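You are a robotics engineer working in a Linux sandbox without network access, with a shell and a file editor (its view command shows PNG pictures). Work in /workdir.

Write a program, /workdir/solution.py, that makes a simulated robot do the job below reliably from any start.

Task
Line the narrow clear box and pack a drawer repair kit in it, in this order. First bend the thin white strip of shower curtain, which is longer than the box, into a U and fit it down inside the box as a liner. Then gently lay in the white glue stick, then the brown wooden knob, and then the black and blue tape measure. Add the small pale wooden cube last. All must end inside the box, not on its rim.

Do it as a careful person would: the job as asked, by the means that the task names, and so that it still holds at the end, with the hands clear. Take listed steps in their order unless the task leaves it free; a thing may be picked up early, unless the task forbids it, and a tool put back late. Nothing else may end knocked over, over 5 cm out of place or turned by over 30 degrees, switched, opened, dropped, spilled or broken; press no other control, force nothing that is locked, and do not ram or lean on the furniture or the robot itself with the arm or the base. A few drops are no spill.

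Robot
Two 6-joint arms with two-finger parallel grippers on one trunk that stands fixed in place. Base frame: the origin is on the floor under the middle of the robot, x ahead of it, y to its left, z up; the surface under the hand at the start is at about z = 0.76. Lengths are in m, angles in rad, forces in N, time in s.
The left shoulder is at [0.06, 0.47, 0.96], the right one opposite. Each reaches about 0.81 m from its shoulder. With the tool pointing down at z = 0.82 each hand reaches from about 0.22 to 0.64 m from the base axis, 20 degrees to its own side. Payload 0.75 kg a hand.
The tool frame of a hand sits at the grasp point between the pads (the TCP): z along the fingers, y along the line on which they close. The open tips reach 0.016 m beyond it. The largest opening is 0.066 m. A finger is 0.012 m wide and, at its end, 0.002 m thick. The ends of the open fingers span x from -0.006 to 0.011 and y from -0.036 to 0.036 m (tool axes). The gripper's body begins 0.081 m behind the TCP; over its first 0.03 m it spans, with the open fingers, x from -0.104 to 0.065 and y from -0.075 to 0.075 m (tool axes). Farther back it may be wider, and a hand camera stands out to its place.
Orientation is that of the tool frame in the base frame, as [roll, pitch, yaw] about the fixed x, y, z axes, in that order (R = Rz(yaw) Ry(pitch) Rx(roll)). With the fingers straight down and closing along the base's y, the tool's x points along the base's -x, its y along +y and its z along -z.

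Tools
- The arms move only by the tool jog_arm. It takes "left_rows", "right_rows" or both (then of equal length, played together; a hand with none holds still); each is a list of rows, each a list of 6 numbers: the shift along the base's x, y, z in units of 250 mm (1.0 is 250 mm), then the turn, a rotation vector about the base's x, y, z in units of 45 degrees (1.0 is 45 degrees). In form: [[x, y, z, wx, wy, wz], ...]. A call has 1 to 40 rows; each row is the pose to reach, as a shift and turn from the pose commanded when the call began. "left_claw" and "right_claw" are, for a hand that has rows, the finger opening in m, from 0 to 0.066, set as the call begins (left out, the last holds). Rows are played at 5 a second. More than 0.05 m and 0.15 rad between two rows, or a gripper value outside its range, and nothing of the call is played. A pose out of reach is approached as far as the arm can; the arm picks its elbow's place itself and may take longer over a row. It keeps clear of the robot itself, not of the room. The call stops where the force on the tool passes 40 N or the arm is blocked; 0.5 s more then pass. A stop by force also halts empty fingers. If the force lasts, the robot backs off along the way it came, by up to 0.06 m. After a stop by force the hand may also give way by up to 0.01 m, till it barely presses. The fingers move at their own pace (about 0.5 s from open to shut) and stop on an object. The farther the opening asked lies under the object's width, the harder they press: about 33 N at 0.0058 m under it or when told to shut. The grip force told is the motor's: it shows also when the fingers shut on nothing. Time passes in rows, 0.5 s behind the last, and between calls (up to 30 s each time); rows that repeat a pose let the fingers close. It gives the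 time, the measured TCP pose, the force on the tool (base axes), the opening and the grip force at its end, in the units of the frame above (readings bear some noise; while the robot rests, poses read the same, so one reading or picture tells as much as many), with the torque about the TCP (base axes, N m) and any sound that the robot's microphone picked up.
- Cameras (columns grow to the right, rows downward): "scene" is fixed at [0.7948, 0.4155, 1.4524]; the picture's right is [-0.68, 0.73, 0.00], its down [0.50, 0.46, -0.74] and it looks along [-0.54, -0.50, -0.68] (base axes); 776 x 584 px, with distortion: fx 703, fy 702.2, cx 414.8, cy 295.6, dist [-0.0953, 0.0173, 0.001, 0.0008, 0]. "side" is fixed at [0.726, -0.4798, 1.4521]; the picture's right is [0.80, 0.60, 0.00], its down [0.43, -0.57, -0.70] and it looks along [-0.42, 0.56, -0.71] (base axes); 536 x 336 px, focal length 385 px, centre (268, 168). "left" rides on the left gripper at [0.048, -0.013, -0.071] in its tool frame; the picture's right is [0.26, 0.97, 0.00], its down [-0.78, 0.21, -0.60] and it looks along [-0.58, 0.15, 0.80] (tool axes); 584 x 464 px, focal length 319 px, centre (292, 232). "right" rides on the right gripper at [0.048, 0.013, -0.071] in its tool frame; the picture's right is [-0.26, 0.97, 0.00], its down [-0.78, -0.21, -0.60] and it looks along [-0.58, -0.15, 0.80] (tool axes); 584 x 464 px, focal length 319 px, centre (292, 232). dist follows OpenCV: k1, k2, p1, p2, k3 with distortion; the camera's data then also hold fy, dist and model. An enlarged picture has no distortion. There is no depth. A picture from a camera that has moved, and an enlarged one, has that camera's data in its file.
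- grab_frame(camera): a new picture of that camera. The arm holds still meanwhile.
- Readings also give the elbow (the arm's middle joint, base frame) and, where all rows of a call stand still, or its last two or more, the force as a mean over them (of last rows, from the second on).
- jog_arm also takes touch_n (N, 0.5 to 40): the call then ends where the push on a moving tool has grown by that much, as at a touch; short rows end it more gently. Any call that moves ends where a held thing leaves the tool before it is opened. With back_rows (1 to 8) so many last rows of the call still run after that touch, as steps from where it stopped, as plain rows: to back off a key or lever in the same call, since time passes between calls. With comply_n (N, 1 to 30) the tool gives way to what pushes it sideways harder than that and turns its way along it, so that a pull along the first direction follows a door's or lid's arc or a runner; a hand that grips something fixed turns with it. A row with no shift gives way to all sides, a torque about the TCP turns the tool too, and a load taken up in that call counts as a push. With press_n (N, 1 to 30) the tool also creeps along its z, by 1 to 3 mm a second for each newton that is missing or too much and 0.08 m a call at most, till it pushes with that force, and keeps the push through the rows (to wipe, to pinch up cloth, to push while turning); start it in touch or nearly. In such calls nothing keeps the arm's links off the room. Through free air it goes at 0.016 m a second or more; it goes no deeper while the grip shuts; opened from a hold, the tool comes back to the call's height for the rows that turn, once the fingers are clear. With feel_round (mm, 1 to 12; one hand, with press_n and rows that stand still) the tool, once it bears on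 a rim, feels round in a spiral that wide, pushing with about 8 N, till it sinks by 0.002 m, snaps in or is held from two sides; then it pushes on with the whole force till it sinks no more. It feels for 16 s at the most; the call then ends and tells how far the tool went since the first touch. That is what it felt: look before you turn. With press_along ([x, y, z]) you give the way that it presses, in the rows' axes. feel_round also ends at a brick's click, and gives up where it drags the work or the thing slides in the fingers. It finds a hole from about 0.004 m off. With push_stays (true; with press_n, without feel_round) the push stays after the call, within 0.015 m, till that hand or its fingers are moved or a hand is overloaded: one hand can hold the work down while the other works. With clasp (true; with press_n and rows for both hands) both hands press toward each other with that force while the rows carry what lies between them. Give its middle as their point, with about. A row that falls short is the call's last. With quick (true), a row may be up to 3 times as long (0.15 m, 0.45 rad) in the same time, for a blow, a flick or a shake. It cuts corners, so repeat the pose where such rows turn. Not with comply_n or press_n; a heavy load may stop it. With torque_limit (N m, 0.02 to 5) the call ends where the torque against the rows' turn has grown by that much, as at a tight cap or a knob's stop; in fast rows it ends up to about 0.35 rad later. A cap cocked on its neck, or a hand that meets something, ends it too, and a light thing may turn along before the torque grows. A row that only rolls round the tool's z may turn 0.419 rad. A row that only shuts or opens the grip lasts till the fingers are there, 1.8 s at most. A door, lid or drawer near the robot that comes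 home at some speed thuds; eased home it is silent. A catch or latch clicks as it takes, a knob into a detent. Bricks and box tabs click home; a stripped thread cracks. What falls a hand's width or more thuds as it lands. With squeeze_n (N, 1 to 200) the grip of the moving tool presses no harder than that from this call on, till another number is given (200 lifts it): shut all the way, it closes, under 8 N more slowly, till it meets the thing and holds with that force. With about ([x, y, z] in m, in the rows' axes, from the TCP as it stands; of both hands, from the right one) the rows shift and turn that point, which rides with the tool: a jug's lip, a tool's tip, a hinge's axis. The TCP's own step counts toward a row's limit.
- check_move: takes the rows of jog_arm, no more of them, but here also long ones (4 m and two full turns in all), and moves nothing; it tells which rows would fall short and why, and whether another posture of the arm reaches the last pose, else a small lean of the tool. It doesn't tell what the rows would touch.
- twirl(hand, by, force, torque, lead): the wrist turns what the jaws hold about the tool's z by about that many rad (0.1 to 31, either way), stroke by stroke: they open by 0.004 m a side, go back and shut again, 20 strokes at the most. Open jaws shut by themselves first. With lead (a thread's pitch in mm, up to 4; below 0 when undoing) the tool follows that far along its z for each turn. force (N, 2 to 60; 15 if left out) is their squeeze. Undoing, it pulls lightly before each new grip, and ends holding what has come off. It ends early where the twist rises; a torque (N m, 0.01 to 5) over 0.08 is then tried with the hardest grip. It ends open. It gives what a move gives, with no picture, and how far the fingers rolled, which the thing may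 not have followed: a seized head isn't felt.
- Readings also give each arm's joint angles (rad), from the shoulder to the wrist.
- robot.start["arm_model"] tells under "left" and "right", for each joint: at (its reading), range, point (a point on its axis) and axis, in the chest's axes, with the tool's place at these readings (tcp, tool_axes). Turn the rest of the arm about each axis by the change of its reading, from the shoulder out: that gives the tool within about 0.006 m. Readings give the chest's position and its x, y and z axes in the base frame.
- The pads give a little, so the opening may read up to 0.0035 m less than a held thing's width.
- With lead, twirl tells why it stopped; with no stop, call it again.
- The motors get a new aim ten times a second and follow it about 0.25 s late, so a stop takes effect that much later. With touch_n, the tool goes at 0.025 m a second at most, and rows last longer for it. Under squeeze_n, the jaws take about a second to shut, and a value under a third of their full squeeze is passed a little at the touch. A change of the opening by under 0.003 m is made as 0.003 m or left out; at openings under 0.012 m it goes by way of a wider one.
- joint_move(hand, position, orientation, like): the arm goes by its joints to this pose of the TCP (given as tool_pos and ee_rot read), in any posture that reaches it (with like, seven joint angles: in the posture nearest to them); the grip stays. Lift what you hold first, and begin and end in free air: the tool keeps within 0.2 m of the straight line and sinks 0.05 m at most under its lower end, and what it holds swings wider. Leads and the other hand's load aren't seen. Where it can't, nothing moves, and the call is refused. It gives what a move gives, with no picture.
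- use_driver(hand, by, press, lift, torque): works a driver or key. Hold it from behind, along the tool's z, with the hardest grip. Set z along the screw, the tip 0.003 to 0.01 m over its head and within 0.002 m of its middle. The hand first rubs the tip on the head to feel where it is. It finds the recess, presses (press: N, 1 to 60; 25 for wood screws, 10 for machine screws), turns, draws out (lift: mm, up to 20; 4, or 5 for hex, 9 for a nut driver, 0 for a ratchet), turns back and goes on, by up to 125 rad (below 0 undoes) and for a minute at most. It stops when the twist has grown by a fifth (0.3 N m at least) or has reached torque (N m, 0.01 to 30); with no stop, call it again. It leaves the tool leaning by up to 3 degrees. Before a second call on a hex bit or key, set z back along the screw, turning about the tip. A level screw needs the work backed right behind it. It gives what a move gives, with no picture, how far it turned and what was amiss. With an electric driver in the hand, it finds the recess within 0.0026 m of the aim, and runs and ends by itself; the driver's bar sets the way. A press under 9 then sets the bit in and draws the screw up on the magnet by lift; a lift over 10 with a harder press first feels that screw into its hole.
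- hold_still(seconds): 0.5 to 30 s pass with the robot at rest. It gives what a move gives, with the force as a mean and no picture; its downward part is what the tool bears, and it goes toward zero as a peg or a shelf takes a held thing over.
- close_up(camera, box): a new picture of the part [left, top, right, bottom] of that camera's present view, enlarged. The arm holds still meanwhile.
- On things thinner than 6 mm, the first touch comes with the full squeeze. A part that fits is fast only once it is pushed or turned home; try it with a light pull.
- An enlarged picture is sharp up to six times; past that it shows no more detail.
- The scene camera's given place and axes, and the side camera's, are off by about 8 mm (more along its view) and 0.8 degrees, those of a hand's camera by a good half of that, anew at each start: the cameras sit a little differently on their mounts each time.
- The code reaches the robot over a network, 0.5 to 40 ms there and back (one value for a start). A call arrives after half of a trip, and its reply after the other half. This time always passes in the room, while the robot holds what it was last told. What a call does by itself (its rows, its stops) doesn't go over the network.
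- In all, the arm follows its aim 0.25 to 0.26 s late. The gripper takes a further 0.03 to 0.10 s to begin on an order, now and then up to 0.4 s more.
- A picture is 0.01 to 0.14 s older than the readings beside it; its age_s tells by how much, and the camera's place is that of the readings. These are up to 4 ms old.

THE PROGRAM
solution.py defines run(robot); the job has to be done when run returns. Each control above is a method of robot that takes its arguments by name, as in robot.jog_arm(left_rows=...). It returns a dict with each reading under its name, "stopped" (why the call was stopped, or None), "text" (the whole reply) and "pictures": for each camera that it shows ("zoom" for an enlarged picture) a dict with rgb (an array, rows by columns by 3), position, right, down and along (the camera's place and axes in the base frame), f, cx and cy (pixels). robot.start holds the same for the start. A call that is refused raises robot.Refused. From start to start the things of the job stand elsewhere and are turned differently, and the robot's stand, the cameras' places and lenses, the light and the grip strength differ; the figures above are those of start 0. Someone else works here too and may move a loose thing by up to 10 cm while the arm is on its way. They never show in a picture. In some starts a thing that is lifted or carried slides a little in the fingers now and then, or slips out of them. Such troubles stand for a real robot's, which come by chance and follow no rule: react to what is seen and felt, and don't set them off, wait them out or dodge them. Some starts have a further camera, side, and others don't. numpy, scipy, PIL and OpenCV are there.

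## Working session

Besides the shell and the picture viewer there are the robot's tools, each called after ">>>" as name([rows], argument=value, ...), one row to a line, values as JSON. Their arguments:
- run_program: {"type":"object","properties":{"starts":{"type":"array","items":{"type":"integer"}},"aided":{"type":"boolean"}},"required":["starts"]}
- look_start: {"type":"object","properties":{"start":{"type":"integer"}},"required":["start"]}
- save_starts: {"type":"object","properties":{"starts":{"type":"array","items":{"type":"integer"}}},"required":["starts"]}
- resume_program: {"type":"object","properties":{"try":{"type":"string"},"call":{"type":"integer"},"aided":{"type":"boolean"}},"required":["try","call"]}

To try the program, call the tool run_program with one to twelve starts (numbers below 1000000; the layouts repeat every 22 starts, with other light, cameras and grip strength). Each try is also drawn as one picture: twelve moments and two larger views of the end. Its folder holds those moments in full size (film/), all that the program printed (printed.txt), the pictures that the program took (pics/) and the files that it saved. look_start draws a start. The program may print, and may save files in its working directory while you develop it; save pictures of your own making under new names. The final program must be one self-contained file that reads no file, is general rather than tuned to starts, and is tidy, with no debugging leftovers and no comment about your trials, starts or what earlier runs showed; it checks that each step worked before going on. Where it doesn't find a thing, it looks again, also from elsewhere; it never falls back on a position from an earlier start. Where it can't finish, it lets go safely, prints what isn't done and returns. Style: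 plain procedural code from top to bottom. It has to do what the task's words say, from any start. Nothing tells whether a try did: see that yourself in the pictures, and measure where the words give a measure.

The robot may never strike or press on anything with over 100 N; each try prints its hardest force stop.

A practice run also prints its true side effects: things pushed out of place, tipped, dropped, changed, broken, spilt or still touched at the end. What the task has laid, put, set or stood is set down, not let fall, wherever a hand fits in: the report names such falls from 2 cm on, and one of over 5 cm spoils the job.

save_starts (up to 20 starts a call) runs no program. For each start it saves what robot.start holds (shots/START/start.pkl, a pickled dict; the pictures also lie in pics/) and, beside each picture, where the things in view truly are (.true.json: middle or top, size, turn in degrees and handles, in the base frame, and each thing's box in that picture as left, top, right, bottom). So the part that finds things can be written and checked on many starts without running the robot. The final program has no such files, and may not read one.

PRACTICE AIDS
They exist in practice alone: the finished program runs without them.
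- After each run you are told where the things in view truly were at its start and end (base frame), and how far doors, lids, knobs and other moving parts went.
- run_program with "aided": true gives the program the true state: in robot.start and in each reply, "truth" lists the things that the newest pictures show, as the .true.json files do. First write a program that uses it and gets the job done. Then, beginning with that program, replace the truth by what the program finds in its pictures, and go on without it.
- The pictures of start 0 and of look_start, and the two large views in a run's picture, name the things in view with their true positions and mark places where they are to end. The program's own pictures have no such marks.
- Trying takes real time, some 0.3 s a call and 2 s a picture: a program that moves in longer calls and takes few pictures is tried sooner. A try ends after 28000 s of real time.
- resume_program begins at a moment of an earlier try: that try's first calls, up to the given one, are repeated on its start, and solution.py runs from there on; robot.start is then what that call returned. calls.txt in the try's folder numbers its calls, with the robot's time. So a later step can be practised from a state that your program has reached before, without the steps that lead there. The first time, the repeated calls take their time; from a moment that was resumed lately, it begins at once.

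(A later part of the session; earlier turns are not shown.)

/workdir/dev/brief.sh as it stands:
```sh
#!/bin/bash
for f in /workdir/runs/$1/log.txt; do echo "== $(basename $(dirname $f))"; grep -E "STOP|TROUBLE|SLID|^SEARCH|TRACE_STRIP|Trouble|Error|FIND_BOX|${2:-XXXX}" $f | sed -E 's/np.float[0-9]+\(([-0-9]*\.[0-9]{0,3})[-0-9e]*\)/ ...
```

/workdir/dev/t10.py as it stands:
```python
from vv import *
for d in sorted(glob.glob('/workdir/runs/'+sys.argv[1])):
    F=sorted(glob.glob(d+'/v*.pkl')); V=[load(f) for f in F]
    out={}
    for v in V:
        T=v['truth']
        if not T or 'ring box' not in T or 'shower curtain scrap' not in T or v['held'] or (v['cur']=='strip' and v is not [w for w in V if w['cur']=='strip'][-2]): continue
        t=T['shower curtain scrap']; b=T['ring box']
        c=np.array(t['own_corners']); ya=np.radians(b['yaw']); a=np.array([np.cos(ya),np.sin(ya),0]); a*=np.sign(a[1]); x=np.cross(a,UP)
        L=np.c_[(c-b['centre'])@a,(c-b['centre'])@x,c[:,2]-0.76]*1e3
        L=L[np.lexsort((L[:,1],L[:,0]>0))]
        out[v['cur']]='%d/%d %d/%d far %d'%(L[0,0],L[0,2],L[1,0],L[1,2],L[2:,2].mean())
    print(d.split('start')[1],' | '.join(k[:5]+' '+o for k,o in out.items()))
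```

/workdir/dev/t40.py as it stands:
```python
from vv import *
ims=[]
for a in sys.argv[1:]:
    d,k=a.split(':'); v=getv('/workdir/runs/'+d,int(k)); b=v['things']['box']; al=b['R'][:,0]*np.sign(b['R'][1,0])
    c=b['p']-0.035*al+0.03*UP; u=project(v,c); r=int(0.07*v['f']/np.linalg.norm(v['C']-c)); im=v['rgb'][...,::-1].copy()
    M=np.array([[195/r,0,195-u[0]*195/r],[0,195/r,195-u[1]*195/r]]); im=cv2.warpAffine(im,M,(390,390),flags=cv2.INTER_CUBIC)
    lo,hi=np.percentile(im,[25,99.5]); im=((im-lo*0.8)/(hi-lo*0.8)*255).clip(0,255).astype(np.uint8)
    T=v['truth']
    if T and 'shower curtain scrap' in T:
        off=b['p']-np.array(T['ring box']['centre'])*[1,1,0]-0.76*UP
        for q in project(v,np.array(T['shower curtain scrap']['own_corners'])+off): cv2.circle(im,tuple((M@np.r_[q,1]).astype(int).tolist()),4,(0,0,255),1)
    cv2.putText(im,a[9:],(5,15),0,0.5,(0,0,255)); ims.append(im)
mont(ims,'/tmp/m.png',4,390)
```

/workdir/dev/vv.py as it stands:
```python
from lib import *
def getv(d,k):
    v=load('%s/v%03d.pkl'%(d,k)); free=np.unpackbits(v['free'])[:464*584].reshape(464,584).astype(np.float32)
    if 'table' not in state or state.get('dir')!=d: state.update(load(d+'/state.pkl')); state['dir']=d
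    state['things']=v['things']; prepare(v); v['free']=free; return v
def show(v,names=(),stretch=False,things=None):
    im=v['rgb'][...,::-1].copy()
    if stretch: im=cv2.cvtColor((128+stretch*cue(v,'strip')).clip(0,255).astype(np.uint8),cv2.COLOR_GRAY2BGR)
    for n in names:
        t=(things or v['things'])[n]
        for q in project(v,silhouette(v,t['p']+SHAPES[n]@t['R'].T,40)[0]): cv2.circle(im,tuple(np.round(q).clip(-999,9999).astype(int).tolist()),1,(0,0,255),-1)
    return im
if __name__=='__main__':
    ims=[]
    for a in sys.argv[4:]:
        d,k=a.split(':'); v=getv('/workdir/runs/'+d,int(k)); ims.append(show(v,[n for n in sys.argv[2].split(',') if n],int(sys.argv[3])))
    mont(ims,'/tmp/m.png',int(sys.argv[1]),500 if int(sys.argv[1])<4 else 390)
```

>>> run_program(starts=[112,113,78,137,170,174,168,172,175,167], aided=true)

```text
start 112: the program ran to its end; ended at 382 s after 318 calls; force stops 0; side effects: none; picture: runs/055_start112/film.png
truly, at the start (base frame, m): shower curtain scrap middle [0.37, -0.2, 0.761], its own corners [[0.264, -0.178, 0.76], [0.268, -0.238, 0.76], [0.476, -0.222, 0.76], [0.472, -0.162, 0.76]], 100% lying open; ring box top [0.407, 0.002, 0.764], turned -97.0 degrees; glue stick middle [0.28, 0.0, 0.774], turned 0.0 degrees; old wooden knob middle [0.307, 0.18, 0.773], turned 177.0 degrees; tape measure middle [0.407, 0.311, 0.793], turned 20.0 degrees; wooden block middle [0.342, -0.266, 0.772], turned 161.0 degrees; ring box middle [0.407, 0.002, 0.79], turned -97.0 degrees; black gem middle [0.532, 0.205, 0.767], turned 67.0 degrees; trial board middle [0.28, 0.0, 0.764], turned -90.0 degrees; orange gem middle [0.53, 0.242, 0.767], turned 91.0 degrees; blue dish middle [0.555,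 0.225, 0.773], turned -90.0 degrees; black gem middle [0.552, 0.231, 0.767], turned -136.0 degrees; orange gem middle [0.559, 0.209, 0.767], turned -83.0 degrees; clear gem middle [0.536, 0.088, 0.767], turned 155.0 degrees; blue gem middle [0.563, 0.252, 0.767], turned -90.0 degrees; clear gem middle [0.528, 0.063, 0.767], turned -137.0 degrees
truly, at the end (base frame, m): shower curtain scrap middle [0.405, 0.006, 0.775], its own corners [[0.379, -0.065, 0.805], [0.415, -0.067, 0.768], [0.442, 0.062, 0.813], [0.387, 0.071, 0.817]], 71% lying open; ring box top [0.407, 0.003, 0.764], turned -96.0 degrees; glue stick middle [0.427, 0.002, 0.77], turned -3.0 degrees; old wooden knob middle [0.4, -0.035, 0.778], turned -146.0 degrees; tape measure middle [0.406, 0.026, 0.798], turned -93.0 degrees; wooden block middle [0.397, -0.032, 0.803], turned -142.0 degrees; ring box middle [0.407, 0.003, 0.79], turned -96.0 degrees; orange gem middle [0.53, 0.242, 0.767], turned 91.0 degrees; black gem middle [0.532, 0.205, 0.767], turned 67.0 degrees; black gem middle [0.552, 0.231, 0.767], turned -136.0 degrees; blue dish middle [0.555, 0.225, 0.773], turned -90.0 degrees; blue gem middle [0.563, 0.252, 0.767], turned -90.0 degrees; orange gem middle [0.559, 0.209, 0.767], turned -83.0 degrees; green dish middle [0.555, 0.375, 0.773], turned -90.0 degrees; black gem middle [0.579, 0.223, 0.767], turned 165.0 degrees; gem cluster middle [0.524, -0.178, 0.763], turned -15.0 degrees
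truly, parts that move: glue gun switch slides from 0 (shut) to 10 (open) mm: 0 at the start, 0 to 0 on the way, 0 at the end

start 113: the program ran to its end; ended at 348 s after 298 calls; force stops 0; side effects: none; picture: runs/055_start113/film.png
truly, at the start (base frame, m): shower curtain scrap middle [0.37, -0.2, 0.761], its own corners [[0.264, -0.178, 0.76], [0.268, -0.238, 0.76], [0.476, -0.222, 0.76], [0.472, -0.162, 0.76]], 100% lying open; ring box top [0.404, 0.019, 0.764], turned 97.0 degrees; glue stick middle [0.28, 0.0, 0.774], turned 0.0 degrees; old wooden knob middle [0.393, 0.16, 0.773], turned 146.0 degrees; tape measure middle [0.322, 0.232, 0.793], turned -104.0 degrees; wooden block middle [0.235, -0.369, 0.772], turned 129.0 degrees; ring box middle [0.404, 0.019, 0.79], turned 97.0 degrees; trial board middle [0.28, 0.0, 0.764], turned -90.0 degrees; gem cluster middle [0.524, -0.178, 0.763], turned -15.0 degrees; gem cluster middle [0.552, -0.116, 0.763], turned -70.0 degrees; gem cluster middle [0.537, -0.337, 0.763], turned 40.0 degrees; clear gem middle [0.528, 0.063, 0.767], turned -137.0 degrees; clear gem middle [0.549, 0.047, 0.767], turned -8.0 degrees; clear gem middle [0.536, 0.088, 0.767], turned 155.0 degrees; white dish middle [0.555, 0.075, 0.773], turned -90.0 degrees; clear gem middle [0.557, 0.071, 0.767], turned -133.0 degrees
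truly, at the end (base frame, m): shower curtain scrap middle [0.403, 0.01, 0.777], its own corners [[0.391, -0.055, 0.821], [0.43, -0.049, 0.789], [0.422, 0.085, 0.797], [0.369, 0.077, 0.798]], 70% lying open; ring box top [0.404, 0.019, 0.764], turned 97.0 degrees; glue stick middle [0.386, 0.016, 0.77], turned 8.0 degrees; old wooden knob middle [0.413, -0.018, 0.778], turned -162.0 degrees; tape measure middle [0.406, 0.038, 0.798], turned -83.0 degrees; wooden block middle [0.413, -0.019, 0.803], turned 68.0 degrees; ring box middle [0.404, 0.019, 0.79], turned 97.0 degrees; orange gem middle [0.53, 0.242, 0.767], turned 91.0 degrees; gem cluster middle [0.524, -0.178, 0.763], turned -15.0 degrees; black gem middle [0.532, 0.205, 0.767], turned 67.0 degrees; gem cluster middle [0.537, -0.337, 0.763], turned 40.0 degrees; black gem middle [0.552, 0.231, 0.767], turned -136.0 degrees; blue dish middle [0.555, 0.225, 0.773], turned -90.0 degrees; blue gem middle [0.563, 0.252, 0.767], turned -90.0 degrees; green dish middle [0.555, 0.375, 0.773], turned -90.0 degrees; orange gem middle [0.559, 0.209, 0.767], turned -83.0 degrees

start 78: the program ran to its end; ended at 343 s after 291 calls; force stops 0; side effects: none; picture: runs/055_start78/film.png
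truly, at the start (base frame, m): shower curtain scrap middle [0.42, -0.15, 0.761], its own corners [[0.314, -0.128, 0.76], [0.318, -0.188, 0.76], [0.526, -0.172, 0.76], [0.522, -0.112, 0.76]], 100% lying open; ring box top [0.463, 0.02, 0.764], turned 100.0 degrees; glue stick middle [0.33, 0.05, 0.774], turned 0.0 degrees; old wooden knob middle [0.331, 0.224, 0.773], turned -45.0 degrees; tape measure middle [0.412, 0.243, 0.793], turned 69.0 degrees; wooden block middle [0.45, -0.229, 0.772], turned 47.0 degrees; ring box middle [0.463, 0.02, 0.79], turned 100.0 degrees; trial board middle [0.33, 0.05, 0.764], turned -90.0 degrees; gem cluster middle [0.574, -0.128, 0.763], turned -15.0 degrees; gem cluster middle [0.602, -0.066, 0.763], turned -70.0 degrees; gem cluster middle [0.587, -0.287, 0.763], turned 40.0 degrees; clear gem middle [0.578, 0.113, 0.767], turned -137.0 degrees; gem cluster middle [0.612, -0.346, 0.763], turned -82.0 degrees; clear gem middle [0.599, 0.097, 0.767], turned -8.0 degrees; clear gem middle [0.586, 0.138, 0.767], turned 154.0 degrees; clear gem middle [0.607, 0.121, 0.767], turned -133.0 degrees
truly, at the end (base frame, m): shower curtain scrap middle [0.461, 0.021, 0.774], its own corners [[0.456, -0.054, 0.807], [0.499, -0.038, 0.801], [0.478, 0.088, 0.807], [0.424, 0.078, 0.808]], 69% lying open; ring box top [0.462, 0.02, 0.764], turned 100.0 degrees; glue stick middle [0.48, 0.024, 0.77], turned 11.0 degrees; old wooden knob middle [0.463, -0.017, 0.778], turned -66.0 degrees; tape measure middle [0.454, 0.043, 0.798], turned 101.0 degrees; wooden block middle [0.462, -0.017, 0.803], turned 25.0 degrees; ring box middle [0.462, 0.02, 0.79], turned 100.0 degrees; orange gem middle [0.58, 0.292, 0.767], turned 91.0 degrees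; black gem middle [0.582, 0.255, 0.767], turned 67.0 degrees; gem cluster middle [0.587, -0.287, 0.763], turned 40.0 degrees; black gem middle [0.602, 0.281, 0.767], turned -136.0 degrees; blue dish middle [0.605, 0.275, 0.773], turned -90.0 degrees; orange gem middle [0.609, 0.259, 0.767], turned -83.0 degrees; blue gem middle [0.613, 0.302, 0.767], turned -90.0 degrees; gem cluster middle [0.574, -0.128, 0.763], turned -15.0 degrees; black gem middle [0.629, 0.273, 0.767], turned 165.0 degrees
truly, parts that move: glue gun switch slides from 0 (shut) to 10 (open) mm: 0 at the start, 0 to 0 on the way, 0 at the end

start 137: the program ran to its end; ended at 331 s after 269 calls; force stops 0; side effects: none; picture: runs/055_start137/film.png
truly, at the start (base frame, m): shower curtain scrap middle [0.37, -0.2, 0.761], its own corners [[0.264, -0.178, 0.76], [0.268, -0.238, 0.76], [0.476, -0.222, 0.76], [0.472, -0.162, 0.76]], 100% lying open; ring box top [0.412, -0.018, 0.764], turned 98.0 degrees; glue stick middle [0.28, 0.0, 0.774], turned 0.0 degrees; old wooden knob middle [0.256, 0.269, 0.773], turned -5.0 degrees; tape measure middle [0.416, 0.145, 0.793], turned 153.0 degrees; wooden block middle [0.296, -0.331, 0.772], turned -88.0 degrees; ring box middle [0.412, -0.018, 0.79], turned 98.0 degrees; trial board middle [0.28, 0.0, 0.764], turned -90.0 degrees; gem cluster middle [0.524, -0.178, 0.763], turned -15.0 degrees; gem cluster middle [0.552, -0.116, 0.763], turned -70.0 degrees; clear gem middle [0.528, 0.063, 0.767], turned -137.0 degrees; clear gem middle [0.536, 0.088, 0.767], turned 155.0 degrees; black gem middle [0.532, 0.205, 0.767], turned 67.0 degrees; gem cluster middle [0.537, -0.337, 0.763], turned 40.0 degrees; white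 dish middle [0.555, 0.075, 0.773], turned -90.0 degrees; orange gem middle [0.53, 0.242, 0.767], turned 91.0 degrees
truly, at the end (base frame, m): shower curtain scrap middle [0.414, -0.023, 0.775], its own corners [[0.403, -0.092, 0.813], [0.441, -0.087, 0.811], [0.433, 0.042, 0.799], [0.381, 0.047, 0.802]], 71% lying open; ring box top [0.412, -0.018, 0.764], turned 98.0 degrees; glue stick middle [0.432, -0.019, 0.77], turned 11.0 degrees; old wooden knob middle [0.417, -0.057, 0.778], turned 93.0 degrees; tape measure middle [0.405, 0.003, 0.798], turned 98.0 degrees; wooden block middle [0.418, -0.056, 0.803], turned 8.0 degrees; ring box middle [0.412, -0.018, 0.79], turned 98.0 degrees; orange gem middle [0.53, 0.242, 0.767], turned 91.0 degrees; black gem middle [0.532, 0.205, 0.767], turned 67.0 degrees; gem cluster middle [0.537, -0.337, 0.763], turned 40.0 degrees; black gem middle [0.552, 0.231, 0.767], turned -136.0 degrees; blue dish middle [0.555, 0.225, 0.773], turned -90.0 degrees; gem cluster middle [0.524, -0.178, 0.763], turned -15.0 degrees; blue gem middle [0.563, 0.252, 0.767], turned -90.0 degrees; orange gem middle [0.559, 0.209, 0.767], turned -83.0 degrees; black gem middle [0.579, 0.223, 0.767], turned 165.0 degrees

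start 170: the program ran to its end; ended at 334 s after 276 calls; force stops 0; side effects: none; picture: runs/055_start170/film.png
truly, at the start (base frame, m): shower curtain scrap middle [0.42, -0.15, 0.761], its own corners [[0.314, -0.128, 0.76], [0.318, -0.188, 0.76], [0.526, -0.172, 0.76], [0.522, -0.112, 0.76]], 100% lying open; ring box top [0.464, 0.084, 0.764], turned 83.0 degrees; glue stick middle [0.33, 0.05, 0.774], turned 0.0 degrees; old wooden knob middle [0.356, 0.228, 0.773], turned 144.0 degrees; tape measure middle [0.467, 0.341, 0.793], turned 160.0 degrees; wooden block middle [0.325, -0.266, 0.772], turned 86.0 degrees; ring box middle [0.464, 0.084, 0.79], turned 83.0 degrees; trial board middle [0.33, 0.05, 0.764], turned -90.0 degrees; clear gem middle [0.578, 0.113, 0.767], turned -137.0 degrees; gem cluster middle [0.574, -0.128, 0.763], turned -15.0 degrees; clear gem middle [0.586, 0.138, 0.767], turned 154.0 degrees; black gem middle [0.582, 0.255, 0.767], turned 67.0 degrees; white dish middle [0.605, 0.125, 0.773], turned -90.0 degrees; gem cluster middle [0.602, -0.066, 0.763], turned -70.0 degrees; clear gem middle [0.599, 0.097, 0.767], turned -8.0 degrees; orange gem middle [0.58, 0.292, 0.767], turned 91.0 degrees
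truly, at the end (base frame, m): shower curtain scrap middle [0.464, 0.08, 0.776], its own corners [[0.434, 0.016, 0.816], [0.477, 0.013, 0.814], [0.501, 0.14, 0.804], [0.448, 0.152, 0.804]], 71% lying open; ring box top [0.464, 0.084, 0.764], turned 83.0 degrees; glue stick middle [0.445, 0.089, 0.77], turned 171.0 degrees; old wooden knob middle [0.463, 0.047, 0.778], turned -160.0 degrees; tape measure middle [0.47, 0.105, 0.798], turned 80.0 degrees; wooden block middle [0.459, 0.045, 0.803], turned 55.0 degrees; ring box middle [0.464, 0.084, 0.79], turned 83.0 degrees; gem cluster middle [0.587, -0.287, 0.763], turned 40.0 degrees; orange gem middle [0.58, 0.292, 0.767], turned 91.0 degrees; gem cluster middle [0.574, -0.128, 0.763], turned -15.0 degrees; black gem middle [0.582, 0.255, 0.767], turned 67.0 degrees; green dish middle [0.605, 0.425, 0.773], turned -90.0 degrees; black gem middle [0.602, 0.281, 0.767], turned -136.0 degrees; blue dish middle [0.605, 0.275, 0.773], turned -90.0 degrees; blue gem middle [0.613, 0.302, 0.767], turned -90.0 degrees; orange gem middle [0.609, 0.259, 0.767], turned -83.0 degrees

start 174: the program ran to its end; ended at 341 s after 292 calls; force stops 0; side effects: none; picture: runs/055_start174/film.png
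truly, at the start (base frame, m): shower curtain scrap middle [0.42, -0.15, 0.761], its own corners [[0.314, -0.128, 0.76], [0.318, -0.188, 0.76], [0.526, -0.172, 0.76], [0.522, -0.112, 0.76]], 100% lying open; ring box top [0.45, 0.05, 0.764], turned -90.0 degrees; glue stick middle [0.33, 0.05, 0.774], turned 0.0 degrees; old wooden knob middle [0.487, 0.22, 0.773], turned 54.0 degrees; tape measure middle [0.43, 0.337, 0.793], turned -75.0 degrees; wooden block middle [0.352, -0.364, 0.772], turned -122.0 degrees; ring box middle [0.45, 0.05, 0.79], turned -90.0 degrees; trial board middle [0.33, 0.05, 0.764], turned -90.0 degrees; gem cluster middle [0.574, -0.128, 0.763], turned -15.0 degrees; gem cluster middle [0.602, -0.066, 0.763], turned -70.0 degrees; gem cluster middle [0.587, -0.287, 0.763], turned 40.0 degrees; clear gem middle [0.578, 0.113, 0.767], turned -137.0 degrees; clear gem middle [0.599, 0.097, 0.767], turned -8.0 degrees; gem cluster middle [0.612, -0.345, 0.763], turned -82.0 degrees; clear gem middle [0.586, 0.138, 0.767], turned 155.0 degrees; clear gem middle [0.607, 0.121, 0.767], turned -133.0 degrees
truly, at the end (base frame, m): shower curtain scrap middle [0.453, 0.046, 0.775], its own corners [[0.432, -0.022, 0.811], [0.479, -0.012, 0.805], [0.479, 0.112, 0.806], [0.424, 0.115, 0.804]], 69% lying open; ring box top [0.45, 0.05, 0.764], turned -89.0 degrees; glue stick middle [0.431, 0.051, 0.77], turned 3.0 degrees; old wooden knob middle [0.456, 0.01, 0.778], turned 72.0 degrees; tape measure middle [0.454, 0.068, 0.798], turned -90.0 degrees; wooden block middle [0.458, 0.008, 0.803], turned -28.0 degrees; ring box middle [0.45, 0.05, 0.79], turned -89.0 degrees; orange gem middle [0.58, 0.292, 0.767], turned 91.0 degrees; gem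 cluster middle [0.587, -0.287, 0.763], turned 40.0 degrees; black gem middle [0.582, 0.255, 0.767], turned 67.0 degrees; black gem middle [0.602, 0.281, 0.767], turned -136.0 degrees; blue dish middle [0.605, 0.275, 0.773], turned -90.0 degrees; gem cluster middle [0.574, -0.128, 0.763], turned -15.0 degrees; blue gem middle [0.613, 0.302, 0.767], turned -90.0 degrees; orange gem middle [0.609, 0.259, 0.767], turned -83.0 degrees; green dish middle [0.605, 0.425, 0.773], turned -90.0 degrees
truly, parts that move: glue gun switch slides from 0 (shut) to 10 (open) mm: 0 at the start, 0 to 0 on the way, 0 at the end

start 168: the program ran to its end; ended at 367 s after 308 calls; force stops 0; side effects: none; picture: runs/055_start168/film.png
truly, at the start (base frame, m): shower curtain scrap middle [0.37, -0.15, 0.761], its own corners [[0.264, -0.128, 0.76], [0.268, -0.188, 0.76], [0.476, -0.172, 0.76], [0.472, -0.112, 0.76]], 100% lying open; ring box top [0.414, 0.043, 0.764], turned -78.0 degrees; glue stick middle [0.28, 0.05, 0.774], turned 0.0 degrees; old wooden knob middle [0.367, 0.25, 0.773], turned 97.0 degrees; tape measure middle [0.36, 0.33, 0.793], turned 142.0 degrees; wooden block middle [0.392, -0.39, 0.772], turned 124.0 degrees; ring box middle [0.414, 0.043, 0.79], turned -78.0 degrees; trial board middle [0.28, 0.05, 0.764], turned -90.0 degrees; gem cluster middle [0.524, -0.128, 0.763], turned -15.0 degrees; orange gem middle [0.53, 0.292, 0.767], turned 91.0 degrees; black gem middle [0.532, 0.255, 0.767], turned 67.0 degrees; black gem middle [0.552, 0.281, 0.767], turned -136.0 degrees; blue dish middle [0.555, 0.275, 0.773], turned -90.0 degrees; gem cluster middle [0.552, -0.066, 0.763], turned -70.0 degrees; orange gem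 middle [0.559, 0.259, 0.767], turned -83.0 degrees; blue gem middle [0.563, 0.302, 0.767], turned -90.0 degrees
truly, at the end (base frame, m): shower curtain scrap middle [0.412, 0.036, 0.776], its own corners [[0.4, -0.026, 0.813], [0.447, -0.026, 0.818], [0.424, 0.112, 0.799], [0.372, 0.095, 0.799]], 70% lying open; ring box top [0.414, 0.043, 0.764], turned -78.0 degrees; glue stick middle [0.393, 0.042, 0.77], turned -169.0 degrees; old wooden knob middle [0.424, 0.002, 0.778], turned 77.0 degrees; tape measure middle [0.412, 0.061, 0.798], turned 101.0 degrees; wooden block middle [0.427, 0.007, 0.803], turned -106.0 degrees; ring box middle [0.414, 0.043, 0.79], turned -78.0 degrees; orange gem middle [0.53, 0.292, 0.767], turned 91.0 degrees; gem cluster middle [0.537, -0.287, 0.763], turned 40.0 degrees; black gem middle [0.532, 0.255, 0.767], turned 67.0 degrees; black gem middle [0.552, 0.281, 0.767], turned -136.0 degrees; blue dish middle [0.555, 0.275, 0.773], turned -90.0 degrees; gem cluster middle [0.524, -0.128, 0.763], turned -15.0 degrees; blue gem middle [0.563, 0.302, 0.767], turned -90.0 degrees; orange gem middle [0.559, 0.259, 0.767], turned -83.0 degrees; black gem middle [0.579, 0.273, 0.767], turned 165.0 degrees
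truly, parts that move: glue gun switch slides from 0 (shut) to 10 (open) mm: 0 at the start, 0 to 0 on the way, 0 at the end; glue gun trigger slides from 0 (shut) to 14 (open) mm: -0 at the start, -0 to -0 on the way, -0 at the end

start 172: the program ran to its end; ended at 519 s after 407 calls; force stops 0; side effects: none; picture: runs/055_start172/film.png
truly, at the start (base frame, m): shower curtain scrap middle [0.37, -0.15, 0.761], its own corners [[0.264, -0.128, 0.76], [0.268, -0.188, 0.76], [0.476, -0.172, 0.76], [0.472, -0.112, 0.76]], 100% lying open; ring box top [0.403, 0.059, 0.764], turned -87.0 degrees; glue stick middle [0.28, 0.05, 0.774], turned 0.0 degrees; old wooden knob middle [0.274, 0.209, 0.773], turned 106.0 degrees; tape measure middle [0.395, 0.269, 0.793], turned 14.0 degrees; wooden block middle [0.383, -0.279, 0.772], turned -165.0 degrees; ring box middle [0.403, 0.059, 0.79], turned -87.0 degrees; black gem middle [0.532, 0.255, 0.767], turned 67.0 degrees; trial board middle [0.28, 0.05, 0.764], turned -90.0 degrees; orange gem middle [0.53, 0.292, 0.767], turned 91.0 degrees; clear gem middle [0.536, 0.138, 0.767], turned 154.0 degrees; clear gem middle [0.528, 0.113, 0.767], turned -137.0 degrees; blue dish middle [0.555, 0.275, 0.773], turned -90.0 degrees; black gem middle [0.552, 0.281, 0.767], turned -136.0 degrees; orange gem middle [0.559, 0.259, 0.767], turned -83.0 degrees; white dish middle [0.555, 0.125, 0.773], turned -90.0 degrees
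truly, at the end (base frame, m): shower curtain scrap middle [0.404, 0.055, 0.776], its own corners [[0.382, -0.009, 0.813], [0.431, -0.008, 0.811], [0.43, 0.122, 0.805], [0.375, 0.121, 0.806]], 69% lying open; ring box top [0.405, 0.059, 0.764], turned -88.0 degrees; glue stick middle [0.388, 0.058, 0.77], turned 2.0 degrees; old wooden knob middle [0.413, 0.019, 0.778], turned 131.0 degrees; tape measure middle [0.409, 0.079, 0.798], turned -89.0 degrees; wooden block middle [0.414, 0.022, 0.803], turned 166.0 degrees; ring box middle [0.405, 0.059, 0.79], turned -88.0 degrees; orange gem middle [0.53, 0.292, 0.767], turned 91.0 degrees; gem cluster middle [0.537, -0.287, 0.763], turned 40.0 degrees; black gem middle [0.532, 0.255, 0.767], turned 67.0 degrees; black gem middle [0.552, 0.281, 0.767], turned -136.0 degrees; blue dish middle [0.555, 0.275, 0.773], turned -90.0 degrees; gem cluster middle [0.524, -0.128, 0.763], turned -15.0 degrees; blue gem middle [0.563, 0.302, 0.767], turned -90.0 degrees; orange gem middle [0.559, 0.259, 0.767], turned -83.0 degrees; green dish middle [0.555, 0.425, 0.773], turned -90.0 degrees
truly, parts that move: glue gun switch slides from 0 (shut) to 10 (open) mm: 0 at the start, 0 to 0 on the way, 0 at the end

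start 175: the program ran to its end; ended at 343 s after 286 calls; force stops 0; side effects: none; picture: runs/055_start175/film.png
truly, at the start (base frame, m): shower curtain scrap middle [0.37, -0.2, 0.761], its own corners [[0.264, -0.178, 0.76], [0.268, -0.238, 0.76], [0.476, -0.222, 0.76], [0.472, -0.162, 0.76]], 100% lying open; ring box top [0.424, -0.019, 0.764], turned 97.0 degrees; glue stick middle [0.28, 0.0, 0.774], turned 0.0 degrees; old wooden knob middle [0.459, 0.112, 0.773], turned -105.0 degrees; tape measure middle [0.445, 0.201, 0.793], turned -79.0 degrees; wooden block middle [0.444, -0.358, 0.772], turned 120.0 degrees; ring box middle [0.424, -0.019, 0.79], turned 97.0 degrees; trial board middle [0.28, 0.0, 0.764], turned -90.0 degrees; gem cluster middle [0.524, -0.178, 0.763], turned -15.0 degrees; clear gem middle [0.528, 0.063, 0.767], turned -137.0 degrees; clear gem middle [0.536, 0.088, 0.767], turned 155.0 degrees; black gem middle [0.532, 0.205, 0.767], turned 67.0 degrees; gem cluster middle [0.552, -0.116, 0.763], turned -70.0 degrees; white dish middle [0.555, 0.075, 0.773], turned -90.0 degrees; orange gem middle [0.53, 0.242, 0.767], turned 91.0 degrees; clear gem middle [0.549, 0.047, 0.767], turned -8.0 degrees
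truly, at the end (base frame, m): shower curtain scrap middle [0.424, -0.019, 0.776], its own corners [[0.413, -0.092, 0.807], [0.456, -0.083, 0.809], [0.44, 0.051, 0.812], [0.386, 0.038, 0.812]], 71% lying open; ring box top [0.424, -0.019, 0.764], turned 97.0 degrees; glue stick middle [0.443, -0.014, 0.77], turned 8.0 degrees; old wooden knob middle [0.426, -0.058, 0.778], turned -70.0 degrees; tape measure middle [0.419, 0.0, 0.798], turned -83.0 degrees; wooden block middle [0.429, -0.056, 0.803], turned -174.0 degrees; ring box middle [0.424, -0.019, 0.79], turned 97.0 degrees; orange gem middle [0.53, 0.242, 0.767], turned 91.0 degrees; black gem middle [0.532, 0.205, 0.767], turned 67.0 degrees; gem cluster middle [0.537, -0.337, 0.763], turned 40.0 degrees; black gem middle [0.552, 0.231, 0.767], turned -136.0 degrees; blue dish middle [0.555, 0.225, 0.773], turned -90.0 degrees; blue gem middle [0.563, 0.252, 0.767], turned -90.0 degrees; orange gem middle [0.559, 0.209, 0.767], turned -83.0 degrees; gem cluster middle [0.524, -0.178, 0.763], turned -15.0 degrees; black gem middle [0.579, 0.223, 0.767], turned 165.0 degrees

start 167: the program ran to its end; ended at 378 s after 317 calls; force stops 0; side effects: none; picture: runs/055_start167/film.png
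truly, at the start (base frame, m): shower curtain scrap middle [0.37, -0.2, 0.761], its own corners [[0.264, -0.178, 0.76], [0.268, -0.238, 0.76], [0.476, -0.222, 0.76], [0.472, -0.162, 0.76]], 100% lying open; ring box top [0.4, 0.0, 0.764], turned -90.0 degrees; glue stick middle [0.28, 0.0, 0.774], turned 0.0 degrees; old wooden knob middle [0.367, 0.214, 0.773], turned 37.0 degrees; tape measure middle [0.384, 0.288, 0.793], turned 168.0 degrees; wooden block middle [0.454, -0.413, 0.772], turned -78.0 degrees; ring box middle [0.4, 0.0, 0.79], turned -90.0 degrees; trial board middle [0.28, 0.0, 0.764], turned -90.0 degrees; clear gem middle [0.528, 0.063, 0.767], turned -137.0 degrees; clear gem middle [0.536, 0.088, 0.767], turned 155.0 degrees; black gem middle [0.532, 0.205, 0.767], turned 67.0 degrees; white dish middle [0.555, 0.075, 0.773], turned -90.0 degrees; orange gem middle [0.53, 0.242, 0.767], turned 91.0 degrees; clear gem middle [0.549, 0.047, 0.767], turned -8.0 degrees; clear gem middle [0.557, 0.071, 0.767], turned -133.0 degrees; clear gem middle [0.564, 0.093, 0.767], turned -67.0 degrees
truly, at the end (base frame, m): shower curtain scrap middle [0.4, -0.004, 0.775], its own corners [[0.38, -0.071, 0.815], [0.42, -0.067, 0.783], [0.428, 0.057, 0.8], [0.378, 0.069, 0.803]], 71% lying open; ring box top [0.4, 0.001, 0.764], turned -90.0 degrees; glue stick middle [0.42, -0.002, 0.77], turned 2.0 degrees; old wooden knob middle [0.399, -0.036, 0.778], turned 77.0 degrees; tape measure middle [0.397, 0.022, 0.798], turned 90.0 degrees; wooden block middle [0.4, -0.035, 0.803], turned 0.0 degrees; ring box middle [0.4, 0.001, 0.79], turned -90.0 degrees; orange gem middle [0.53, 0.242, 0.767], turned 91.0 degrees; gem cluster middle [0.524, -0.178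, 0.763], turned -15.0 degrees; black gem middle [0.532, 0.205, 0.767], turned 67.0 degrees; gem cluster middle [0.537, -0.337, 0.763], turned 40.0 degrees; black gem middle [0.552, 0.231, 0.767], turned -136.0 degrees; blue dish middle [0.555, 0.225, 0.773], turned -90.0 degrees; blue gem middle [0.563, 0.252, 0.767], turned -90.0 degrees; orange gem middle [0.559, 0.209, 0.767], turned -83.0 degrees; green dish middle [0.555, 0.375, 0.773], turned -90.0 degrees
```

```bash
cd /workdir; dev/brief.sh '055*' '^OK' | cut -c1-260; cd dev; OMP_NUM_THREADS=1 python3 t10.py '055*'; OMP_NUM_THREADS=1 python3 t42.py '055*' | tail -12
```

```text
== 055_start112
(0.012, 0.998);(0.001, 0.999);(0.001, 0.999);(0.003, 0.988);TROUBLE Packing the cube: the cube is not where it was;SEARCH cube #259;SEARCH -> cube;OK The box is lined and packed.;
== 055_start113
(0.006, 0.999);(0.004, 0.999);(0.003, 0.995);OK The box is lined and packed.;
== 055_start137
(0.003, 0.999);(4.163, 0.999);(-0.001, 0.997);OK The box is lined and packed.;
== 055_start167
(0.009, 0.999);(0.001, 0.999);(4.163, 0.999);(-0.002, 0.998);TROUBLE Packing the stick: the stick is not where it was;SEARCH stick #137;SEARCH -> stick;OK The box is lined and packed.;
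== 055_start168
(0.025, 0.481);(0.006, 0.999);(0.009, 0.999);(0.004, 0.998);OK The box is lined and packed.;
== 055_start170
(0.012, 0.999);(-0.001, 0.999);(0.001, 0.999);(-0.002, 0.999);OK The box is lined and packed.;
== 055_start172
(0.012, 0.998);(4.163, 0.999);(0.004, 0.999);(0.001, 0.999);TROUBLE Packing the stick: the stick is not where it was;SEARCH stick #132;SEARCH -> stick;STOP call 238 stopped in row 4 (left hand): the held thing left the tool;TROUBLE Packing the tape: the tape s
== 055_start174
(-0.005, 0.999);(-0.005, 0.999);(-0.004, 0.999);OK The box is lined and packed.;
== 055_start175
(0.025, 0.816);(-0.002, 0.999);(-0.001, 0.999);(4.163, 0.958);OK The box is lined and packed.;
== 055_start78
(0.009, 0.999);(0.001, 0.999);(0.003, 0.999);(-0.001, 0.999);OK The box is lined and packed.;
112 strip -67/50 -69/14 far 63 | stick -68/46 -69/11 far 58 | knob -70/45 -68/8 far 58 | tape -70/44 -68/8 far 55 | cube -70/45 -68/8 far 54
113 strip -73/64 -71/32 far 42 | stick -70/61 -71/31 far 37 | knob -71/60 -71/29 far 37 | tape -71/60 -71/29 far 37 | cube -71/60 -70/29 far 37
137 strip -74/58 -72/57 far 53 | stick -73/53 -71/52 far 46 | knob -73/52 -72/51 far 46 | tape -72/52 -72/51 far 40 | cube -72/52 -72/51 far 40
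167 strip -72/58 -69/26 far 51 | stick -73/56 -67/23 far 47 | knob -73/54 -67/23 far 46 | tape -72/54 -68/23 far 42 | cube -72/54 -68/23 far 41
168 strip -69/59 -72/62 far 46 | stick -65/56 -74/61 far 38 | knob -67/54 -72/58 far 39 | tape -65/53 -73/57 far 39 | cube -64/52 -74/57 far 39
170 strip -72/59 -70/57 far 56 | stick -68/56 -69/56 far 47 | knob -71/55 -69/53 far 46 | tape -71/55 -68/53 far 44 | cube -71/55 -68/53 far 44
172 strip -65/56 -70/54 far 53 | stick -65/52 -70/52 far 46 | knob -68/53 -67/51 far 46 | tape -67/52 -67/51 far 45 | cube -67/52 -67/51 far 45
174 strip -72/57 -65/50 far 56 | stick -66/53 -67/49 far 48 | knob -69/52 -66/49 far 48 | tape -69/52 -65/48 far 45 | cube -71/51 -62/45 far 45
175 strip -66/49 -72/52 far 59 | stick -70/47 -68/49 far 54 | knob -71/47 -67/49 far 55 | tape -71/47 -67/49 far 52 | cube -71/47 -67/49 far 52
78 strip -66/52 -72/48 far 61 | stick -72/48 -64/41 far 55 | knob -71/48 -64/41 far 55 | tape -71/47 -63/42 far 47 | cube -71/47 -63/41 far 47
 [18.7  1.  18.9  2.8 -2.1 -3.1  1. ]
 [19.3  1.  19.6  4.5 -1.2 -2.2  1. ]
 [19.3  1.  19.7  5.  -1.  -1.8  1. ]]
[[167.   18.    0.   18.    5.   -3.   -3.    1. ]
 [ 78.   16.5   0.   17.4   2.   -2.1  -3.9   1. ]
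 [168.   17.8  -0.   18.8   2.   -1.   -1.8   1. ]
 [172.   17.1   1.   17.    1.   -2.7  -4.7   0. ]
 [112.   15.9   1.   17.9   4.   -4.8  -3.4   1. ]
 [174.   19.   -2.   19.   -2.   -2.3  -4.3   1. ]
 [175.   19.3   1.   19.5   1.   -1.5  -2.6   0. ]
 [137.   17.7   0.   19.7   3.   -4.1  -4.    0. ]]
[]
```

```bash
cd /workdir; ls runs | tail -3; diff -r src dev/src_v5 && echo "src == src_v5"; wc -l solution.py; grep "^[A-Z]" runs/055_start172/log.txt | sed -n '/PACK tape/,$p' | cut -c1-150; cd dev; for s in 112 113 167; do grep "  look" ../runs/055_start$s/log.txt | sed -n 4,8p | cut -c1-110; done
```

```text
055_start174
055_start175
055_start78
src == src_v5
1552 solution.py
PACK tape #223
TAKE ('tape', 'left', 'lean 0.00', 'cost 8.5 room 0.0120 0.0022', (-1, 1)) #223
PUT ('tape',) #236
STOP call 238 stopped in row 4 (left hand): the held thing left the tool; the commanded pose is now the measured one | left joints allow a turn about 
TROUBLE Packing the tape: the tape slipped out of the fingers
SEARCH tape #239
SEARCH -> tape
TAKE ('tape', 'left', 'lean 0.95', 'cost 1.9 room 0.0077 0.0120', (-1, 1)) #253
STAND_UP  #264
STOP call 270 stopped in row 1 (left hand): the held thing left the tool; the commanded pose is now the measured one | left joints allow a turn about 
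TROUBLE Packing the tape: the tape slipped out of the fingers
SEARCH tape #271
SEARCH -> tape
TAKE ('tape', 'left', 'lean 0.80', 'cost 2.4 room 0.0073 0.0120', (-1, 1)) #288
STAND_UP  #299
SEARCH tape #308
SEARCH -> tape
TAKE ('tape', 'left', 'lean 0.15', 'cost 9.4 room 0.0120 0.0019', (-1, 1)) #321
PUT ('tape',) #333
LOWER room 0.0019 #344
INSPECT  #357
PACK cube #363
TAKE ('cube', 'right', 'lean 0.30', 'cost 2.2 room 0.0107 0.0054', (-1, 1)) #363
PUT ('cube',) #377
LOWER room 0.0057 #386
INSPECT  #400
OK The box is lined and packed.
END 518.5
  look 4 l  box [0.407, 0.002, 0.79] y-97.0 t0 strip [0.409, 0.048, 0.855] top 0.923
  look 5 l  box [0.407, 0.002, 0.79] y-97.0 t0 strip [0.409, 0.027, 0.811] top 0.835
  look 6 r  box [0.407, 0.002, 0.79] y-97.0 t0 strip [0.404, 0.005, 0.78] top 0.825
  look 7 l  box [0.407, 0.002, 0.79] y-97.0 t0 strip [0.404, 0.005, 0.78] top 0.825
  look 8 l  box [0.407, 0.002, 0.79] y-97.0 t0 stick [0.28, 0.0, 0.774] y0.0 t90
  look 4 l  box [0.404, 0.019, 0.79] y97.0 t0 strip [0.396, 0.042, 0.812] top 0.838
  look 5 r  box [0.404, 0.019, 0.79] y97.0 t0 strip [0.402, 0.01, 0.78] top 0.825
  look 6 l  box [0.404, 0.019, 0.79] y97.0 t0 strip [0.402, 0.01, 0.78] top 0.825
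  look 7 l  box [0.404, 0.019, 0.79] y97.0 t0 stick [0.28, 0.0, 0.774] y0.0 t90
  look 8 l  box [0.404, 0.019, 0.79] y97.0 t0 stick [0.28, 0.0, 0.774] y0.0 t90
  look 4 l  box [0.4, 0.0, 0.79] y-90.0 t0 strip [0.398, 0.045, 0.852] top 0.919
  look 5 l  box [0.4, 0.0, 0.79] y-90.0 t0 strip [0.398, 0.025, 0.81] top 0.831
  look 6 r  box [0.4, 0.0, 0.79] y-90.0 t0 strip [0.4, -0.005, 0.779] top 0.819
  look 7 l  box [0.4, 0.0, 0.79] y-90.0 t0 strip [0.4, -0.005, 0.779] top 0.819
  look 8 l  box [0.4, 0.0, 0.79] y-90.0 t0 stick [0.31, 0.002, 0.775] y-10.0 t90
```

```bash
cd /workdir && ls dev src && wc -l src/*.py && cat src/80_pack.py | head -150
```

```text
dev:
ba0.py
ba1.py
base.py
brief.sh
crop.py
data.py
dbg.py
e1.py
e10.py
e11.py
e12.py
e13.py
e14.py
e15.py
e16.py
e17.py
e18.py
e19.py
e2.py
e20.py
e21.py
e22.py
e23.py
e24.py
e25.py
e26.py
e27.py
e28.py
e29.py
e3.py
e4.py
e5.py
e6.py
e7.py
e8.py
e9.py
ed.py
fm.py
fm2.py
fm3.py
fric.py
fric2.py
hang.py
held.py
kin.py
lay.py
lib.py
lint.py
mk.sh
mont.py
ov.py
pnp.py
pnp2.py
src_v3
src_v4
src_v5
sub.py
t1.py
t10.py
t11.py
t12.py
t13.py
t14.py
t15.py
t16.py
t17.py
t18.py
t19.py
t2.py
t20.py
t21.py
t22.py
t23.py
t24.py
t25.py
t26.py
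t27.py
t28.py
t29.py
t3.py
t30.py
t31.py
t32.py
t33.py
t34.py
t35.py
t36.py
t37.py
t38.py
t39.py
t4.py
t40.py
t41.py
t42.py
t5.py
t6.py
t7.py
t8.py
t9.py
vv.py

src:
10_head.py
20_arm.py
30_cal.py
40_see.py
50_plan.py
60_track.py
70_liner.py
80_pack.py
   54 src/10_head.py
  143 src/20_arm.py
  177 src/30_cal.py
  248 src/40_see.py
  219 src/50_plan.py
  169 src/60_track.py
  230 src/70_liner.py
  226 src/80_pack.py
 1466 total


# ---------------------------------------------------------------- packing

def take(name, plan):
    """Come down over a thing, see that it is there, and grip it."""
    hand, hold, things = plan["hand"], plan["hold"], state["things"]
    state["tried"].append((name, hand, plan["lean"]))
    stand_by(other(hand), things[name]["p"])
    note(name, plan["take"])
    p, R = grip_pose(hold, things[name])
    travel(hand, p, R, claw=plan["take"]["opening"])
    hover = (body(name, things[name])[:, 2].max() - (p + R @ TIP)[2] + 0.015) * way_out(R)
    for back in (0.0, 0.06):
        go(hand, within_reach(hand, p + hover + back * R @ [0.25, 0, -1], R), R, within=0.002, step=0.02)
        if still_there(name, [look(hand)]):
            break
    else:
        raise Trouble("the %s is not where it was" % name)
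    p, R = grip_pose(hold, things[name])
    aside = hold["wedge"] * things[name]["R"][:, 2]     # what is too wide to straddle is taken from its round end
    go(hand, p + aside + hover, R, within=0.0015, step=0.02)
    go(hand, p + aside + 0.006 * way_out(R), R, within=0.0015, step=0.008)
    go(hand, p - aside / 2, R, step=0.006)
    grip(hand, 0.0, rows=5)
    if abs(gap(hand) - hold["width"]) > 0.005:
        grip(hand, plan["take"]["opening"])
        raise Trouble("the fingers did not shut on the %s" % name)
    state["held"] = dict(hold, name=name, hand=hand, width=gap(hand), home=things[name])


def in_fingers():
    """The pose of the held thing."""
    held = state["held"]
    p, R = tool_pose(held["hand"])
    return dict(p=p - R @ held["R"].T @ held["p"], R=R @ held["R"].T)


def check_hold(views):
    """Where the pictures show that the thing has slid down in the fingers, go by its new place in them."""
    held, thing, ways = state["held"], in_fingers(), np.eye(6)[:3]
    stays = fit(held["name"], views, thing["p"], thing["R"], 0.003, ways)
    slid = fit(held["name"], views, thing["p"] - 0.012 * UP, thing["R"], 0.012, ways * [0.25, 0.25, 1, 1, 1, 1])
    drop = thing["p"][2] - slid["p"][2]
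    if shows(held["name"], slid) and drop > 0.004 and slid["clear"] > stays["clear"] - 0.01:
        held["p"] = held["p"] + drop * UP @ thing["R"]


def release(goal):
    """Let go of the held thing, which stands in about this pose, and draw back."""
    held = state["held"]
    hand, (p, R) = held["hand"], grip_pose(held, goal)
    state["held"], state["things"][held["name"]] = None, goal.get("rest", goal)
    grip(hand, gap(hand) + RELEASE, rows=4)
    go(hand, p + 0.075 * way_out(R), R, step=0.012)


def lower(goal):
    """Let the held thing down toward this pose till something bears it, and release it."""
    held = state["held"]
    hand, (p, R) = held["hand"], grip_pose(held, goal)
    for height in (0.04, 0.027, 0.016, 0.007, 0.0):
        aim = p + height * way_out(R) + (height > 0) * goal.get("aside", 0.0)
        for more in (0.0, 0.004) if height > 0.01 else (0.0,):      # friction alone may hold the arm back at first
            go(hand, aim - more * way_out(R), R, step=0.008, pressing=True)
            left = (tool_pose(hand)[0] - p) @ way_out(R)
            if left < height + 0.005:
                break
        else:
            go(hand, *tool_pose(hand))
            break
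        if height:
            go(hand, aim, R, within=0.0015)
    if left > 0.03:
        raise Trouble("something is in the %s's way" % held["name"])
    release(goal)


def stand_up(flat):
    """Draw the held tape measure into this pose on the table, and tip it up onto its base."""
    held = state["held"]
    for angle in np.linspace(0, np.pi / 2, 7):
        go(held["hand"], *grip_pose(held, tipped_up(flat, angle)), step=0.01, pressing=True)
    release(tipped_up(flat))


def set_down(goal):
    """Stand the held thing on the table in this pose."""
    hand, (p, R) = state["held"]["hand"], grip_pose(state["held"], goal)
    stand_by(other(hand), p)
    travel(hand, p, R)
    go(hand, p + 0.05 * way_out(R), R, within=0.003, step=0.015)
    lower(goal)


def put(name):
    """Bring the held thing over its place in the box, see that the box is there, and lower it."""
    held, things = state["held"], state["things"]
    hand = held["hand"]

    def plan():
        goal = best_grip(hand, name, held, box_goals(name, things, state["layout"]), held["width"] + RELEASE, things)
        if goal["cost"] == np.inf:
            raise Trouble("the %s arm can't bring the %s to its place" % (hand, name))
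        return goal

    stand_by(other(hand), things["box"]["p"])
    for _ in range(3):
        p, R = grip_pose(held, plan())
        travel(hand, p + 0.07 * way_out(R), R)
        go(hand, p + 0.07 * way_out(R), R, within=0.003, step=0.012)
        views = [look(other(hand)), look(hand)]
        things[name] = in_fingers()
        if still_there("box", views):
            check_hold(views)
            goal = plan()
            p, R = grip_pose(held, goal)
            go(hand, p + 0.07 * way_out(R), R, within=0.002, step=0.012)
            return lower(goal)
        find_box_again(hand)
    raise Trouble("the box does not stay in its place")


def in_box(name):
    return over_box(middle(name, state["things"][name]))


def check_packed(name, hand):
    """See that a thing that was let go in the box is in it."""
    things, views = state["things"], inspect(hand)
    if name == "stick":     # it hardly shows on the liner, but it would anywhere else
        box = things["box"]["p"][:2]
        found = find(name, views, box - 0.12, box + 0.12)
        if found and not over_box(middle(name, found)):
            search(name)
    elif not still_there(name, views):
        try:
            search(name)
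        except Trouble:
            print("The %s was let go in the box and is not on the table, but it does not show clearly." % name)
    if not in_box(name):
        raise Trouble("the %s is not in the box" % name)


def pack(name):
    """Bring a thing into the box. After any trouble it is looked for anew, and the move is planned again."""
    things = state["things"]
    for _ in range(7):
        try:
            plan = plan_move(name, things, state["layout"])
```

```bash
cd /workdir/dev && OMP_NUM_THREADS=1 python3 t40.py 055_start112:{6,7} 055_start113:{5,6} 055_start167:{6,7}; ls /workdir/tries 2>/dev/null | tail -12
```

```text
(no output)
```

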